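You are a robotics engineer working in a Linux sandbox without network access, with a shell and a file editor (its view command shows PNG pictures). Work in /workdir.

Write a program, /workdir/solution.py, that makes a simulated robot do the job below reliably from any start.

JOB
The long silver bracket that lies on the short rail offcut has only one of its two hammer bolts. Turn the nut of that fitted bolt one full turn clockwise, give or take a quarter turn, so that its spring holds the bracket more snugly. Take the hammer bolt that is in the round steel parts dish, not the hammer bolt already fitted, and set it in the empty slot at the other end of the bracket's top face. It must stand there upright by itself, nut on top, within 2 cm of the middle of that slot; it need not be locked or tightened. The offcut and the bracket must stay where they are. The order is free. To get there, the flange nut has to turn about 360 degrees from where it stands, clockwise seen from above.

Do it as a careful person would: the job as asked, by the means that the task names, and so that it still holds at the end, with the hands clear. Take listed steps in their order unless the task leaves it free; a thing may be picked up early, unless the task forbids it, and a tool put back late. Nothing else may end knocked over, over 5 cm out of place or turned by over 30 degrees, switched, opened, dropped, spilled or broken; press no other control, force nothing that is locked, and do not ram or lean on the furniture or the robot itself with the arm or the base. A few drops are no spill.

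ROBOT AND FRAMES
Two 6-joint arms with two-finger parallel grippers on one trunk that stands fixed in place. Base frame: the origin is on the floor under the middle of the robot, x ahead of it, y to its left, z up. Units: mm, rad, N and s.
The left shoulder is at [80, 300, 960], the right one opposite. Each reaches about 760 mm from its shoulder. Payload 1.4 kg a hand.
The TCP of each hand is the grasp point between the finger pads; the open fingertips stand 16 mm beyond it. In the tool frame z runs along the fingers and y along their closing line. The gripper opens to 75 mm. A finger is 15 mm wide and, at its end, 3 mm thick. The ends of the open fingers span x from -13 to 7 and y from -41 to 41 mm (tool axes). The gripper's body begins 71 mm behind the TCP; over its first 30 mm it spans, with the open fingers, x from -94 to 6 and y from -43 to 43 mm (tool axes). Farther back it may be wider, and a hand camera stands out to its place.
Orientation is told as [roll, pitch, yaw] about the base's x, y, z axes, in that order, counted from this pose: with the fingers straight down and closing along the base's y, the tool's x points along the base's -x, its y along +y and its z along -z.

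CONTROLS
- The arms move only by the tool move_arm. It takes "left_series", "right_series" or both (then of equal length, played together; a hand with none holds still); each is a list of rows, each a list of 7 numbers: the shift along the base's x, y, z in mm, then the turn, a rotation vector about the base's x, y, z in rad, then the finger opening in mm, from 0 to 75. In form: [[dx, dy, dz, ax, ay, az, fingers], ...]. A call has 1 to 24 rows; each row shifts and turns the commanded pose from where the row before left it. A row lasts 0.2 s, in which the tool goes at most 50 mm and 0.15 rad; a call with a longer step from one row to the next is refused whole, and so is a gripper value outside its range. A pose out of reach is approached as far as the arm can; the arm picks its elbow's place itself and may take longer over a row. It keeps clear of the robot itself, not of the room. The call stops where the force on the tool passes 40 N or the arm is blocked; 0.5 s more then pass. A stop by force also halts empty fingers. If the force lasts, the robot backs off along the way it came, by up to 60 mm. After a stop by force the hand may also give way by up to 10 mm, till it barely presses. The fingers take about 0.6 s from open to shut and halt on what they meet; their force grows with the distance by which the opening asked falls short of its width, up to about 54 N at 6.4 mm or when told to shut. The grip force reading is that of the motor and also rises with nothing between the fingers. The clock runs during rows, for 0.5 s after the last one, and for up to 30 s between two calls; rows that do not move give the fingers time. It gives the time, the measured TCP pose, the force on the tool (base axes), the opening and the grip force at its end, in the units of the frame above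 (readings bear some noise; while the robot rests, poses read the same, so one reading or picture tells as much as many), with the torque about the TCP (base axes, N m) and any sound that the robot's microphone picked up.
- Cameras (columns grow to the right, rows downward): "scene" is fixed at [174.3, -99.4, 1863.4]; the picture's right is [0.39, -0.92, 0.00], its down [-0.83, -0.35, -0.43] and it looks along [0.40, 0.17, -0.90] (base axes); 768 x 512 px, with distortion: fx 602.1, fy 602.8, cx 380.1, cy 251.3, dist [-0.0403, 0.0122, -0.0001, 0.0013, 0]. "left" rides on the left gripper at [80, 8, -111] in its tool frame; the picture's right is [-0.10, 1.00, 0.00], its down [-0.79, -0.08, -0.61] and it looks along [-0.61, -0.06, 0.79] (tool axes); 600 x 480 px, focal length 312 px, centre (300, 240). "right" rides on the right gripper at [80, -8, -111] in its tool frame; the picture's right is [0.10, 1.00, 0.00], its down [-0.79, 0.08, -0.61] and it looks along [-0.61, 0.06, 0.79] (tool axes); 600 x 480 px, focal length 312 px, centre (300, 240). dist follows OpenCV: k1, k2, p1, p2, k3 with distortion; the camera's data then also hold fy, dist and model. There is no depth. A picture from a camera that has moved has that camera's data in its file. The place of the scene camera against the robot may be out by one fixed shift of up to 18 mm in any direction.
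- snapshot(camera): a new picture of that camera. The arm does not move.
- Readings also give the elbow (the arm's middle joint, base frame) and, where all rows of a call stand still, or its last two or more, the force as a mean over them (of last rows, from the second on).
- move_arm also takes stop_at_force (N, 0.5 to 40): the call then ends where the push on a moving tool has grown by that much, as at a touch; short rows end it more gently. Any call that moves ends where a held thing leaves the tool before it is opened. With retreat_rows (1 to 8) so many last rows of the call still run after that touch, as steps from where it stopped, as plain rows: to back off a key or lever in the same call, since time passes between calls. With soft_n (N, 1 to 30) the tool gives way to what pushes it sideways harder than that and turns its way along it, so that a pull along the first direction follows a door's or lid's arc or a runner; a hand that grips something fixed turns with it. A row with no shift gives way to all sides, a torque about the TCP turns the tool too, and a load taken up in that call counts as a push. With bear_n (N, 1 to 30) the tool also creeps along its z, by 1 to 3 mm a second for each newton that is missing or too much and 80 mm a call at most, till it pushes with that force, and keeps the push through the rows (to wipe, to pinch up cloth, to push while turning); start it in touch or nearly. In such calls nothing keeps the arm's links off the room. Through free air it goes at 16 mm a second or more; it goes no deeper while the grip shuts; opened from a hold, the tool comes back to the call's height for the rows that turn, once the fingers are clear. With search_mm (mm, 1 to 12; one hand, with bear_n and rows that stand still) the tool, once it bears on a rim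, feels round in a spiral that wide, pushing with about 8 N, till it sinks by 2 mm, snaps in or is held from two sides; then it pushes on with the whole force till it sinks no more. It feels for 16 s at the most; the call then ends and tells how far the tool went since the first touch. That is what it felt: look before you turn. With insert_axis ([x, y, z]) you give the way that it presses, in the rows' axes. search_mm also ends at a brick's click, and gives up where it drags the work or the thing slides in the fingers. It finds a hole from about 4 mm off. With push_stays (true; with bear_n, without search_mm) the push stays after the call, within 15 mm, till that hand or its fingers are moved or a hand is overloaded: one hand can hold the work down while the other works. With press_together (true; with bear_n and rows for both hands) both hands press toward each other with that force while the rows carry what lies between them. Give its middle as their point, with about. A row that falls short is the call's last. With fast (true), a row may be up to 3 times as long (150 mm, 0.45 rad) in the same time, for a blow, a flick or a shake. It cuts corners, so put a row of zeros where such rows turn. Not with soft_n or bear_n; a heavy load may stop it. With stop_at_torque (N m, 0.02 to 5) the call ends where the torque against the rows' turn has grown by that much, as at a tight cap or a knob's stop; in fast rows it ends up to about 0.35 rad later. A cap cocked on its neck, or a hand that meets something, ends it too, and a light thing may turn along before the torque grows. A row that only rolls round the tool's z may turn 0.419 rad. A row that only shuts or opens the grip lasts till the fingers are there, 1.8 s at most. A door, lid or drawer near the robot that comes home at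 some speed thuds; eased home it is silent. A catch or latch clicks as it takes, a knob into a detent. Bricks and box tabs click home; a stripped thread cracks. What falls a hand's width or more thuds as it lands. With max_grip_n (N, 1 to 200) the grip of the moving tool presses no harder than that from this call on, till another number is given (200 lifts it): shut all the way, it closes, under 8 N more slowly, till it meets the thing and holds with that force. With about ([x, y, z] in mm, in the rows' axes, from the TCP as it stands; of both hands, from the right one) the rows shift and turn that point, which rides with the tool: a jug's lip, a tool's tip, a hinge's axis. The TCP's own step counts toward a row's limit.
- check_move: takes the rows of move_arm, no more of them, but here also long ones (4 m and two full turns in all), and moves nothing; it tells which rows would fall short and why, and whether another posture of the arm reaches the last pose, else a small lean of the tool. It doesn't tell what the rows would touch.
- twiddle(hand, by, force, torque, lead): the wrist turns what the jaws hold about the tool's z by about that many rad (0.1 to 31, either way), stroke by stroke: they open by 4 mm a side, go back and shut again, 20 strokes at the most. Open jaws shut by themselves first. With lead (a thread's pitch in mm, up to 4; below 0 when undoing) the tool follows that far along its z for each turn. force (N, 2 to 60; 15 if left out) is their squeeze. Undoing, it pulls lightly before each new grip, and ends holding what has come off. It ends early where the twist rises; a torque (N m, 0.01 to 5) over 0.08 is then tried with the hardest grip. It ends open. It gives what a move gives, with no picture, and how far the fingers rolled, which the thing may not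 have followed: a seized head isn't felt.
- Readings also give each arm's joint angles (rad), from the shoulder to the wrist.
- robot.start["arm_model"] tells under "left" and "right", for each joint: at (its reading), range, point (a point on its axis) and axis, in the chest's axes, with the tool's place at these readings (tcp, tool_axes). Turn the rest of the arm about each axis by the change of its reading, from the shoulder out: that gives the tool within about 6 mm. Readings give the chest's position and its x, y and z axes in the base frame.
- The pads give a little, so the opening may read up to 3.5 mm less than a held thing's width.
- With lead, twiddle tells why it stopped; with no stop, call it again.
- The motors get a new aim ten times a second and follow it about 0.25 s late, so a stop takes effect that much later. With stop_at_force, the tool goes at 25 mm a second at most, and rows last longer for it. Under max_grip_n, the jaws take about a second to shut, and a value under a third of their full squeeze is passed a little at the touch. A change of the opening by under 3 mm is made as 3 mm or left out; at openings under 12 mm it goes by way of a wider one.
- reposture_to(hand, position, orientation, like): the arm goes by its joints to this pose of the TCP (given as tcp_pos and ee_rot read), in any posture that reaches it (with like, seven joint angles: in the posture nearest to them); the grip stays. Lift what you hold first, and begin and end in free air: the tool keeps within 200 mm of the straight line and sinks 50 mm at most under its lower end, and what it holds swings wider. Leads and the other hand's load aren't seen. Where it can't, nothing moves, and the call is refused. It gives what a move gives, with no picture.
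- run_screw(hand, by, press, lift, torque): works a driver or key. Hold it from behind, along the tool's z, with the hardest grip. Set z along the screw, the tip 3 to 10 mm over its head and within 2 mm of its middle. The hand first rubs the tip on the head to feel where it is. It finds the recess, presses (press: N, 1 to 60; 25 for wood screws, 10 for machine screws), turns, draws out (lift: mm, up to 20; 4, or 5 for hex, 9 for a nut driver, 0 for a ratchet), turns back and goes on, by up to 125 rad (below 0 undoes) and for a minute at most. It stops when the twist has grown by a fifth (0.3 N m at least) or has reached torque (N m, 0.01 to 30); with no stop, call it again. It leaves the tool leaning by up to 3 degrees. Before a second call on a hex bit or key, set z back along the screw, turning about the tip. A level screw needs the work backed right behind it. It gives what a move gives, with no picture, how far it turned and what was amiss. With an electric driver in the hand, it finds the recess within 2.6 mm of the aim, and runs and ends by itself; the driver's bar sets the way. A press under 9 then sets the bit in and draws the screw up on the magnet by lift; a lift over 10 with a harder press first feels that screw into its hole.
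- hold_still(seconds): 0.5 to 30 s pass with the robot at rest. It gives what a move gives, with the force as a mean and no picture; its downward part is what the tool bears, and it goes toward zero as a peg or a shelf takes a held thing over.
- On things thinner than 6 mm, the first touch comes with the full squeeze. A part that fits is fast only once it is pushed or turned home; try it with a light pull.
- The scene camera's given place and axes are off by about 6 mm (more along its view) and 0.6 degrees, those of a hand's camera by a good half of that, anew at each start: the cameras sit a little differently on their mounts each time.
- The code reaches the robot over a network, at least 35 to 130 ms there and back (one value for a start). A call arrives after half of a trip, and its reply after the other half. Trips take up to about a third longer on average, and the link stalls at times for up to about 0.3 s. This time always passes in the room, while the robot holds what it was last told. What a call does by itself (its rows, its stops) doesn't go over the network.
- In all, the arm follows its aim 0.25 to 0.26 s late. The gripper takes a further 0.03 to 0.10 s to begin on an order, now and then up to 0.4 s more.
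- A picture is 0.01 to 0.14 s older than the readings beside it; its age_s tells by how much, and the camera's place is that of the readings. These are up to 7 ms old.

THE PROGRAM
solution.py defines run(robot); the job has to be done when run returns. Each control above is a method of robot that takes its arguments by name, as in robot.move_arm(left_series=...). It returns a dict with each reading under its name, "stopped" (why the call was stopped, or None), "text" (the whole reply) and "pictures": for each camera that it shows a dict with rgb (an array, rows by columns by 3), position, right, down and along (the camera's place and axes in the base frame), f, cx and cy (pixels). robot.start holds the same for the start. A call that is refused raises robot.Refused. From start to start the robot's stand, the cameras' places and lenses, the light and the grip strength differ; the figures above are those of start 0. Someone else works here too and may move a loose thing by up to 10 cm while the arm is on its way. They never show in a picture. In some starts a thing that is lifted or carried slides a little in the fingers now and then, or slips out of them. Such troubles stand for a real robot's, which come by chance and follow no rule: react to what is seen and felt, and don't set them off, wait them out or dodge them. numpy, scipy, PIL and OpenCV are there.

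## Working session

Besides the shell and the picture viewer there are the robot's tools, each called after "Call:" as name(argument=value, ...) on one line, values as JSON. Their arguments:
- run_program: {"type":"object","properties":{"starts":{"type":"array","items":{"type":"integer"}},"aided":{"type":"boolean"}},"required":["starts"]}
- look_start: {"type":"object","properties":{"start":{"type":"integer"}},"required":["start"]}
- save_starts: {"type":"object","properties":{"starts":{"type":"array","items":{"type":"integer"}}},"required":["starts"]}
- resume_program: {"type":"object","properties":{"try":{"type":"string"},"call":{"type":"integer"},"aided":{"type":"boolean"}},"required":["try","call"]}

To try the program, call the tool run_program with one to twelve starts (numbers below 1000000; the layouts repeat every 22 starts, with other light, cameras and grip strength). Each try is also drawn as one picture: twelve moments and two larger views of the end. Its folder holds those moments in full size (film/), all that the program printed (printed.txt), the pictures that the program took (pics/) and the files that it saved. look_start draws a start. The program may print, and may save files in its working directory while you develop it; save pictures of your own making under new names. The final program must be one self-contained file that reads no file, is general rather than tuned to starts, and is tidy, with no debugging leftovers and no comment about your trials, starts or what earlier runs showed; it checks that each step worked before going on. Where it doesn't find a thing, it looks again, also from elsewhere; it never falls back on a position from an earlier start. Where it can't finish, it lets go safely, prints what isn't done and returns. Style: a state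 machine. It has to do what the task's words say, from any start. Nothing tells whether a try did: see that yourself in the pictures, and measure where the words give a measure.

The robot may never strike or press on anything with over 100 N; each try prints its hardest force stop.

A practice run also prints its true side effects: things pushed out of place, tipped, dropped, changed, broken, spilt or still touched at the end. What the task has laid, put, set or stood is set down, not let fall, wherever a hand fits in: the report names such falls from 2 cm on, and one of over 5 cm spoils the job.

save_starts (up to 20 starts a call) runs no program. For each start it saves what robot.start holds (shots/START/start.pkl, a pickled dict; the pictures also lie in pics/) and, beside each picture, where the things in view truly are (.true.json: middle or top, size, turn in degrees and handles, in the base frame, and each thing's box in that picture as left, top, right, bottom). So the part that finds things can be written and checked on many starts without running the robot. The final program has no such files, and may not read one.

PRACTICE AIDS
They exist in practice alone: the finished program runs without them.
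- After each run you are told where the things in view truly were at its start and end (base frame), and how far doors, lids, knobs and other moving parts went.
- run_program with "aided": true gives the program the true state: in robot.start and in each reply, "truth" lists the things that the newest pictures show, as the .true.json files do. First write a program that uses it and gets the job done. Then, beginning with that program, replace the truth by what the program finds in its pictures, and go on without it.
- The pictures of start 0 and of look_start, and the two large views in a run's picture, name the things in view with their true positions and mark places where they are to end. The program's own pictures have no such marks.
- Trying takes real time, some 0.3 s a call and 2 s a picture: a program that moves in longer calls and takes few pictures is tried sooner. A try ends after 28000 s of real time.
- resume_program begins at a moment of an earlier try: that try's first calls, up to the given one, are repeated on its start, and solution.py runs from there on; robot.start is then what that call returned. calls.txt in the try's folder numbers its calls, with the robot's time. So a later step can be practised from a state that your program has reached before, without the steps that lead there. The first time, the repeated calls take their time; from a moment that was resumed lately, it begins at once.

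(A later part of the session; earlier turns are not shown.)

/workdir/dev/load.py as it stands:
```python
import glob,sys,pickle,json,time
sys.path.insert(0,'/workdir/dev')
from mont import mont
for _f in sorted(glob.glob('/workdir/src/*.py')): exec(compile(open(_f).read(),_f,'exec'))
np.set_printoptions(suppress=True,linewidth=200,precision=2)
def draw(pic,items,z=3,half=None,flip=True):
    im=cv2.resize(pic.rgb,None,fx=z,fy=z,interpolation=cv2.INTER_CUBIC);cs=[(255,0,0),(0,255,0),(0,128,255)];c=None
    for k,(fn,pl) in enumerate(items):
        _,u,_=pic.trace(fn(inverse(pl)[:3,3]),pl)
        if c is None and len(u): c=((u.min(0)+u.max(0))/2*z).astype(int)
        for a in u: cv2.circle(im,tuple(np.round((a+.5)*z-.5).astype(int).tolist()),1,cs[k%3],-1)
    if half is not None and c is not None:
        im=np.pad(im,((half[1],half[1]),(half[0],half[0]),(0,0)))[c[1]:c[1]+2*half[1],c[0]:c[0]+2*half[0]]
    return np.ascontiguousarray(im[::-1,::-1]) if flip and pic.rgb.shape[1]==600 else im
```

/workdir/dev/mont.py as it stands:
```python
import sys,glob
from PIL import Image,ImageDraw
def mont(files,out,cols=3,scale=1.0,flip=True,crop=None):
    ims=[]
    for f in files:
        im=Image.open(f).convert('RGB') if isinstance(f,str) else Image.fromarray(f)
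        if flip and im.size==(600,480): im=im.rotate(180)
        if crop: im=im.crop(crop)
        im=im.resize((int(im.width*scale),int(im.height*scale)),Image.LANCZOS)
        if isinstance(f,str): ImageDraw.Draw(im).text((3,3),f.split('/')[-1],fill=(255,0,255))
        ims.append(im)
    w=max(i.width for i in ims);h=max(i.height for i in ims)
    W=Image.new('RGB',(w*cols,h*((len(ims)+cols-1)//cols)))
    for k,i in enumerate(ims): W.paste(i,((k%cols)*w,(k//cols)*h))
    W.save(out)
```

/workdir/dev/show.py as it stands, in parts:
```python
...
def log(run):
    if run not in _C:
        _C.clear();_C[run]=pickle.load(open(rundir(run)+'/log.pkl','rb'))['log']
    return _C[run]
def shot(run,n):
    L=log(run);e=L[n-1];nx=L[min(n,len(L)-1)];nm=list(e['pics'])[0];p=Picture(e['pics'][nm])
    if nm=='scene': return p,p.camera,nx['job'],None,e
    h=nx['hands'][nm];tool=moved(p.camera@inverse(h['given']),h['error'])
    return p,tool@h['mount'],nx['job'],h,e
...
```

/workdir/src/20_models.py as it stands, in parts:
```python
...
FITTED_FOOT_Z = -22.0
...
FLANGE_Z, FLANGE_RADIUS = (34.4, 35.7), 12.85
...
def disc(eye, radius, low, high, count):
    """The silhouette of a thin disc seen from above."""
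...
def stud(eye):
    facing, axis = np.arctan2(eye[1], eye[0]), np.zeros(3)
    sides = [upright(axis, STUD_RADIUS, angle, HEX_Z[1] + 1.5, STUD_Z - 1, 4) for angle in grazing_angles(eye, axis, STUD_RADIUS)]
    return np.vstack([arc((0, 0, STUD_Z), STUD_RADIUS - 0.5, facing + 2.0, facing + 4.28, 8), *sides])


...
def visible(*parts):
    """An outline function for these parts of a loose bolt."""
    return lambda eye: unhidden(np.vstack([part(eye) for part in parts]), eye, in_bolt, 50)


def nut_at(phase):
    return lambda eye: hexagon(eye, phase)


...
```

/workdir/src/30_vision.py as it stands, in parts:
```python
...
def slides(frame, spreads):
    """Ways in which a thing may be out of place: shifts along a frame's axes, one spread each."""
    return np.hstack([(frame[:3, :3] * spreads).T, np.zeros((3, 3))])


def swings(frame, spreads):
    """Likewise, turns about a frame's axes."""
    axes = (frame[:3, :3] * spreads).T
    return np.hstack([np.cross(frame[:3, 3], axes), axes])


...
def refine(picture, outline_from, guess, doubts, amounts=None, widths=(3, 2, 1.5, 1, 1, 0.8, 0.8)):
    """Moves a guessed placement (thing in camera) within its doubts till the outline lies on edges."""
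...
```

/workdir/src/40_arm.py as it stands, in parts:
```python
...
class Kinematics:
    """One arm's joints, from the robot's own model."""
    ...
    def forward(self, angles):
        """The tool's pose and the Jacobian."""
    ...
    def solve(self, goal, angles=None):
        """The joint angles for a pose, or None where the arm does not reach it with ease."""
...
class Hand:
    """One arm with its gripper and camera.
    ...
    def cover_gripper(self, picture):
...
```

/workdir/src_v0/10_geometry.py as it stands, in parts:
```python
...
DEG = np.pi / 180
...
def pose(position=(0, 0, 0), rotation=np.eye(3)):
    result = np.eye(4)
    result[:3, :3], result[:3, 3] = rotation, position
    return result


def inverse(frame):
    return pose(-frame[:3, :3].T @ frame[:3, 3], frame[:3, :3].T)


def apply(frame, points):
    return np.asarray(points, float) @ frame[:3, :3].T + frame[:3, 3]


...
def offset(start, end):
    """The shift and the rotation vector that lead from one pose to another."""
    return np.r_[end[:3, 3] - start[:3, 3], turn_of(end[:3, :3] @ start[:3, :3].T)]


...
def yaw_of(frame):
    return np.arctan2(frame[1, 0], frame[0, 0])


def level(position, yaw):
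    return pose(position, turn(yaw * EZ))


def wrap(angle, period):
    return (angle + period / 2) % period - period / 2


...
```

```bash
cd /workdir && cat > dev/k1.py <<'E'
from load import *
for s in (0,1,2,5):
    d=pickle.load(open('runs/015_start%d/obs.pkl'%s,'rb'));st=d['start']
    for name in ('left','right'):
        K=Kinematics(st['arm_model'][name],pose(st['chest position']))
        O=[o for o in d['obs'] if o[0]==name]
        A=[];b=[];W=np.array([1,1,1,2/DEG,2/DEG,2/DEG])
        for _,q,rd,tool,t,h in O:
            J=K.forward(q)[1];A.append(np.hstack([J,np.eye(6)])*W[:,None]);b.append(offset(rd,tool)*W)
        A=np.vstack(A);b=np.concatenate(b)
        pr=np.array([.02]*6+[5,5,5,.2*DEG,.2*DEG,1*DEG])
        x=np.linalg.solve(A.T@A/0.7**2+np.diag(pr**-2.),A.T@b/0.7**2)
        r=(b-A@x).reshape(-1,6)/W*[1,1,1,1/DEG,1/DEG,1/DEG];e=b.reshape(-1,6)/W*[1,1,1,1/DEG,1/DEG,1/DEG]
        print(s,name,'dq',x[:6]/DEG,x[6:9],x[9:]/DEG);print('   const sd',e.std(0),'joint sd',r.std(0))
        if s in(2,5):
            for o,ee,rr in zip(O,e,r): print('    ',o[4],o[5],ee,rr)
E
python3 dev/k1.py
```

```text
0 left dq [-0.55 -0.8   0.05 -1.03 -1.35  2.37] [-2.92  1.11 -8.61] [-0.03 -0.06  0.24]
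   const sd [1.21 0.86 1.4  0.44 0.72 0.29] joint sd [0.42 0.87 0.44 0.2  0.2  0.14]
0 right dq [ 0.02  0.21 -0.04 -1.74 -0.    0.8 ] [-6.46  2.52 -5.37] [-0.04 -0.15  0.08]
   const sd [1.31 1.23 0.72 0.19 0.2  0.32] joint sd [1.28 1.13 0.3  0.05 0.17 0.3 ]
1 left dq [-0.1  -0.28  2.4   1.74  2.72 -3.45] [ 10.07 -18.18  14.45] [ 0.6   0.   -0.16]
   const sd [2.58 1.89 3.52 0.41 0.8  0.83] joint sd [1.32 1.14 0.7  0.36 0.41 0.32]
1 right dq [ 0.7  -0.26  0.75  1.68  2.32  0.03] [ 8.58 -2.05  6.98] [-0.1  -0.06  0.12]
   const sd [0.84 2.1  1.61 0.2  0.42 0.15] joint sd [0.86 0.86 0.41 0.08 0.11 0.21]
2 left dq [ 0.18 -0.81  1.   -0.35 -0.32 -3.87] [ 3.54 -2.03 -0.92] [ 0.24 -0.1  -0.05]
   const sd [0.86 0.96 0.57 0.47 1.26 0.48] joint sd [0.35 0.74 0.52 0.11 0.2  0.21]
     40 32 [-1.04 -0.68  0.06  1.85  1.01 -3.37] [-0.05  0.41 -0.06 -0.09 -0.2   0.  ]
     40 2 [-0.35 -2.02 -0.17  2.41  0.25 -3.68] [-0.3  -1.48 -0.   -0.04  0.25 -0.3 ]
     40 -28 [ 1.26 -1.75 -0.1   2.37 -1.3  -3.47] [ 0.03 -0.72 -0.    0.13  0.02 -0.1 ]
     40 2 [ 0.34  0.21  0.46  2.37  0.31 -3.53] [ 0.37  0.79  0.66 -0.02  0.37 -0.1 ]
     40 32 [-0.54 -0.45 -0.1   1.94  0.88 -3.28] [ 0.46  0.62 -0.19 -0.05 -0.29  0.08]
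     40 -28 [ 1.24 -1.9  -0.24  2.42 -1.27 -3.41] [-0.   -0.89 -0.17  0.15  0.05 -0.06]
     40 32 [-0.76 -0.85  0.06  2.04  1.22 -3.66] [ 0.17  0.25 -0.14  0.15  0.07 -0.23]
     52 40 [-1.06 -0.92 -1.1   2.15  1.98 -2.77] [ 0.26  0.1  -0.99  0.    0.07  0.03]
     52 -20 [-0.19 -1.46 -0.13  3.07 -1.18 -2.83] [-0.68 -0.75  0.47  0.08  0.01 -0.07]
     52 -45 [ 0.98 -2.1   0.4   2.43 -2.44 -2.62] [-0.66 -0.42  0.71  0.18 -0.05  0.15]
     45 0 [ 0.24  0.34  0.64  2.48 -0.33 -3.53] [ 0.09  0.9   1.   -0.13 -0.15 -0.26]
     50 -40 [ 1.7   0.48 -0.67  2.37 -1.9  -2.38] [ 0.44  1.13 -0.34  0.    0.1   0.55]
     55 -10 [ 0.03  0.25 -1.    3.25 -1.08 -2.53] [-0.18 -0.07 -0.33  0.17 -0.42  0.23]
     62 10 [-0.33  0.63 -1.3   3.51  0.39 -2.29] [ 0.12  0.09 -0.63  0.22 -0.13  0.08]
2 right dq [-0.47 -0.31  0.87  0.88  0.07  2.75] [2.6  2.64 0.27] [-0.09 -0.07  0.18]
   const sd [1.6  0.97 0.57 0.46 0.85 0.3 ] joint sd [0.96 0.96 0.27 0.14 0.13 0.19]
     60 15 [ 1.66 -3.49 -5.62  1.18  1.27 -2.03] [ 0.42 -0.74  0.24  0.1  -0.19 -0.3 ]
     60 15 [ 0.55 -1.95 -5.98  1.27  1.58 -1.53] [-0.73  0.89 -0.09  0.09 -0.02  0.14]
     68 15 [ 0.68 -1.9  -6.17  1.33  1.7  -0.91] [-0.92  0.78  0.21 -0.03  0.04  0.39]
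     62 40 [-0.08 -2.55 -7.15  0.75  2.75 -1.58] [ 0.07  0.28 -0.62 -0.14  0.15  0.06]
     62 65 [-1.34 -3.25 -5.81 -0.13  3.54 -1.75] [-0.44 -0.37  0.1  -0.35  0.15 -0.16]
     62 15 [ 2.39 -4.07 -5.99  1.2   1.6  -1.46] [ 0.99 -1.35  0.25 -0.07 -0.05  0.  ]
     62 0 [ 4.27 -3.9  -4.96  1.26  0.71 -1.61] [ 1.81 -0.99 -0.01  0.07 -0.08 -0.05]
     60 15 [ 0.25 -1.24 -5.97  1.13  1.23 -1.75] [-1.15  1.55 -0.06  0.05 -0.22 -0.05]
5 left dq [ 0.09 -0.53  1.45  1.09  1.81 -2.32] [  7.45 -10.29   5.53] [ 0.22 -0.02  0.09]
   const sd [1.37 1.45 2.17 0.29 0.63 0.6 ] joint sd [0.56 0.85 0.4  0.16 0.26 0.29]
     40 32 [-1.15 -0.34  1.29  3.62  1.59 -0.79] [-0.06  0.58  0.17 -0.16 -0.32  0.15]
     40 2 [-1.09 -2.73 -1.62  3.75  1.32 -0.93] [-0.41 -1.79 -0.17  0.02 -0.08 -0.33]
     40 -28 [ 0.79 -3.36 -3.32  3.62  0.95 -0.71] [ 0.45 -1.05 -0.52  0.26  0.1  -0.2 ]
     40 2 [ 0.21 -0.17 -1.18  3.66  1.92 -0.66] [ 0.8   0.97  0.6  -0.04  0.52 -0.11]
     40 32 [-1.09 -0.23  1.12  3.57  1.62 -0.82] [-0.02  0.62  0.16 -0.24 -0.27  0.1 ]
     40 -28 [ 0.56 -3.07 -3.21  3.62  0.85 -0.58] [ 0.18 -0.82 -0.37  0.25  0.02 -0.09]
     40 32 [-1.14 -0.64  1.22  3.78  1.96 -1.26] [-0.09  0.29  0.05  0.01  0.06 -0.29]
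     52 40 [-0.66 -0.78  1.92  3.92  2.11 -0.69] [ 0.39 -0.01 -0.48 -0.08  0.   -0.02]
     52 -20 [-1.11 -2.5  -3.84  3.62  1.44 -0.14] [-1.53 -0.53  0.44  0.1   0.47 -0.27]
     52 -45 [ 1.6  -4.17 -3.89  3.22  0.51  0.26] [-0.61 -0.12  0.61  0.22  0.06  0.18]
     45 0 [ 0.59 -0.33 -1.8   3.56  1.45 -0.6 ] [ 0.27  1.02  0.5  -0.18  0.09 -0.26]
     50 -40 [ 2.7  -0.51 -4.53  3.66 -0.22  0.84] [-0.12  1.37 -0.29  0.23 -0.45  0.81]
     55 -10 [ 2.35 -0.28 -3.86  4.23  0.5   0.42] [ 0.3  -0.46 -0.5   0.19 -0.19  0.28]
     62 10 [ 2.05  0.67 -1.58  4.45  0.99  0.4 ] [ 0.6  -0.26 -0.1   0.07 -0.1   0.06]
5 right dq [ 0.72 -0.32  1.08  3.78  2.12  2.44] [14.62 -1.98  3.34] [-0.13 -0.18  0.22]
   const sd [1.42 2.56 2.54 0.32 1.29 0.25] joint sd [0.99 1.03 0.57 0.12 0.2  0.23]
     60 15 [  4.68 -13.22 -10.    -2.35   2.12  -2.18] [ 1.22 -1.43  0.91 -0.01 -0.28 -0.15]
     60 15 [  2.04  -8.69 -12.19  -2.01   2.67  -1.92] [-0.93  1.08  0.09  0.05 -0.22  0.09]
     68 15 [  3.29  -6.33 -14.25  -1.65   3.23  -1.46] [-0.6   1.77 -0.13  0.01  0.02  0.36]
     62 40 [  2.61  -7.27 -16.55  -2.03   4.65  -1.99] [ 0.07  0.32 -1.24 -0.12  0.3   0.03]
     62 65 [  1.15  -6.09 -14.65  -2.6    5.49  -2.38] [-1.27 -0.78  0.15 -0.33  0.16 -0.47]
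     62 15 [  4.75  -9.36 -13.66  -1.71   3.02  -1.92] [ 1.15 -0.61  0.    0.08 -0.11 -0.02]
     62 0 [  5.64 -12.51  -8.11  -2.34   1.26  -1.79] [ 1.33 -0.91  0.36  0.01 -0.3   0.  ]
     60 15 [  3.25 -11.04 -11.62  -2.41   2.33  -1.82] [-0.69  0.53 -0.08 -0.08 -0.12  0.19]
```

```bash
cd /workdir && cat > dev/n2.py <<'E'
from show import *
def flange(eye): return np.vstack([disc(eye, FLANGE_RADIUS, *FLANGE_Z, 16), stud(eye)])
def cover(p,h):
    H=Hand.__new__(Hand);H.mount=h['mount'];H.opening=h['opening'];H.cover_gripper(p)
out=[]
for s in range(6):
    run='14.%d'%s;L=log(run);row=[]
    for e in L:
        if e['call']!='snapshot' or e['state'] not in('grip_nut','find_nut') or e['n']<6: continue
        p,cam,j,h,_=shot(run,e['n']);cover(p,h)
        T=L[e['n']-2]['truth'];b=[t for t in T if t['name']=='hammer bolt' and t['centre'][2]>950][0];n=[t for t in T if t['name']=='flange nut' and t['centre'][2]>950][0];r=[t for t in T if t['name']=='rail offcut'][0]
        ph=30-n['now']+wrap(b['yaw']-180,360)
        foot=apply(j['rail'],(0,0,FITTED_FOOT_Z-1.75*n['now']/360))
        fits=[]
        for a in (0,15,30,45):
            g=inverse(cam)@level(foot,a*DEG+yaw_of(j['rail']))
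            D=np.vstack([slides(g,[1,1,.7]),swings(g,[0,0,10*DEG])])
            fits.append(refine(p,visible(flange,nut_at(0)),g,D))
        f=max(fits,key=lambda f:f.quality);w=inverse(j['rail'])@cam@f.placement
        row.append('%5.1f(%4.1f) %.2f %s'%(wrap(yaw_of(w)/DEG-ph,60),wrap(j['nut_phase']/DEG-ph,60),f.quality,np.round(w[:3,3]-apply(inverse(j['rail']),foot),1)))
    print(s,'final yaw',b['yaw']);print('   '+'\n   '.join(row))
E
python3 dev/n2.py
```

```text
0 final yaw -180.0
     0.7( 2.0) 0.44 [0.2 0.2 0.6]
     1.1( 2.0) 0.46 [-0.5 -0.5  0.1]
    -0.0( 1.5) 0.43 [-0.2 -0.3  0.4]
     1.1( 1.1) 0.48 [0.3 0.  0.6]
     0.7( 1.8) 0.42 [-0.1 -0.1  0.2]
     0.5( 2.5) 0.44 [-0.3 -0.1  0.1]
     0.0( 2.4) 0.47 [-0.2 -0.2  0.1]
     0.1( 1.9) 0.46 [-0.5 -0.1  0. ]
1 final yaw -177.0
     0.7( 2.0) 0.40 [ 0.4 -0.1  0.5]
     0.6( 4.0) 0.41 [-0.1 -0.5  0.2]
     0.2( 1.4) 0.38 [ 0.1 -0.3  0.3]
     0.8( 3.1) 0.38 [ 0.4 -0.3  0.3]
    -7.5(-2.1) 0.40 [ 0.4 -0.  -0.1]
     0.2( 0.7) 0.41 [-0.2  0.1  0.1]
     0.4(-3.9) 0.39 [-0.  -0.   0.3]
2 final yaw -180.0
     0.5( 2.0) 0.44 [ 0.3 -0.3  0.5]
     2.4( 2.0) 0.44 [-0.   0.2  0.5]
     1.1( 1.7) 0.43 [-0.3 -0.6  0.1]
     1.0( 3.7) 0.45 [ 0.2 -0.9  0.3]
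     1.4( 4.7) 0.43 [ 0.1 -0.6  0.1]
     2.0( 4.0) 0.45 [-0.3 -0.3 -0. ]
     2.0( 8.1) 0.44 [ 0.  -0.7  0.2]
3 final yaw -178.0
     0.8( 2.0) 0.43 [-0.1 -0.1  0.6]
     0.1( 4.0) 0.47 [-0.2 -0.2  0.7]
    -0.1( 3.8) 0.42 [-0.2 -0.3  0.5]
    -1.9(-0.2) 0.43 [-0.1  0.   0.5]
    -3.1(-3.0) 0.41 [-0.2 -0.   0.4]
    -3.0(-2.3) 0.42 [-0.2  0.3  0.4]
    -1.5(-2.9) 0.41 [-0.3  0.3  0.2]
4 final yaw -176.0
     1.3( 2.0) 0.39 [ 0.1 -0.2  0.5]
     2.3( 4.0) 0.45 [-0.3 -0.4  0.4]
     2.0( 4.0) 0.44 [ 0.2 -0.3  0.6]
     1.6( 7.9) 0.42 [ 0.3 -0.7  0.3]
    -0.5( 7.4) 0.50 [ 0.7 -0.5 -0.3]
     1.6(12.9) 0.46 [ 0.7 -0.7 -0.1]
5 final yaw -160.0
     1.6( 4.0) 0.39 [-0.2 -0.3  0.3]
     2.2( 4.0) 0.40 [-0.4 -0.7 -0. ]
     2.7( 4.1) 0.45 [0.4 0.  0.5]
     0.3( 0.2) 0.40 [-0.3 -0.1  0.1]
     0.6(-7.7) 0.39 [-0.6  0.2 -0. ]
    -0.9(-1.5) 0.35 [-0.4 -0.4 -0.3]
    -0.4(-5.8) 0.39 [-0.4 -0.1 -0.3]
```

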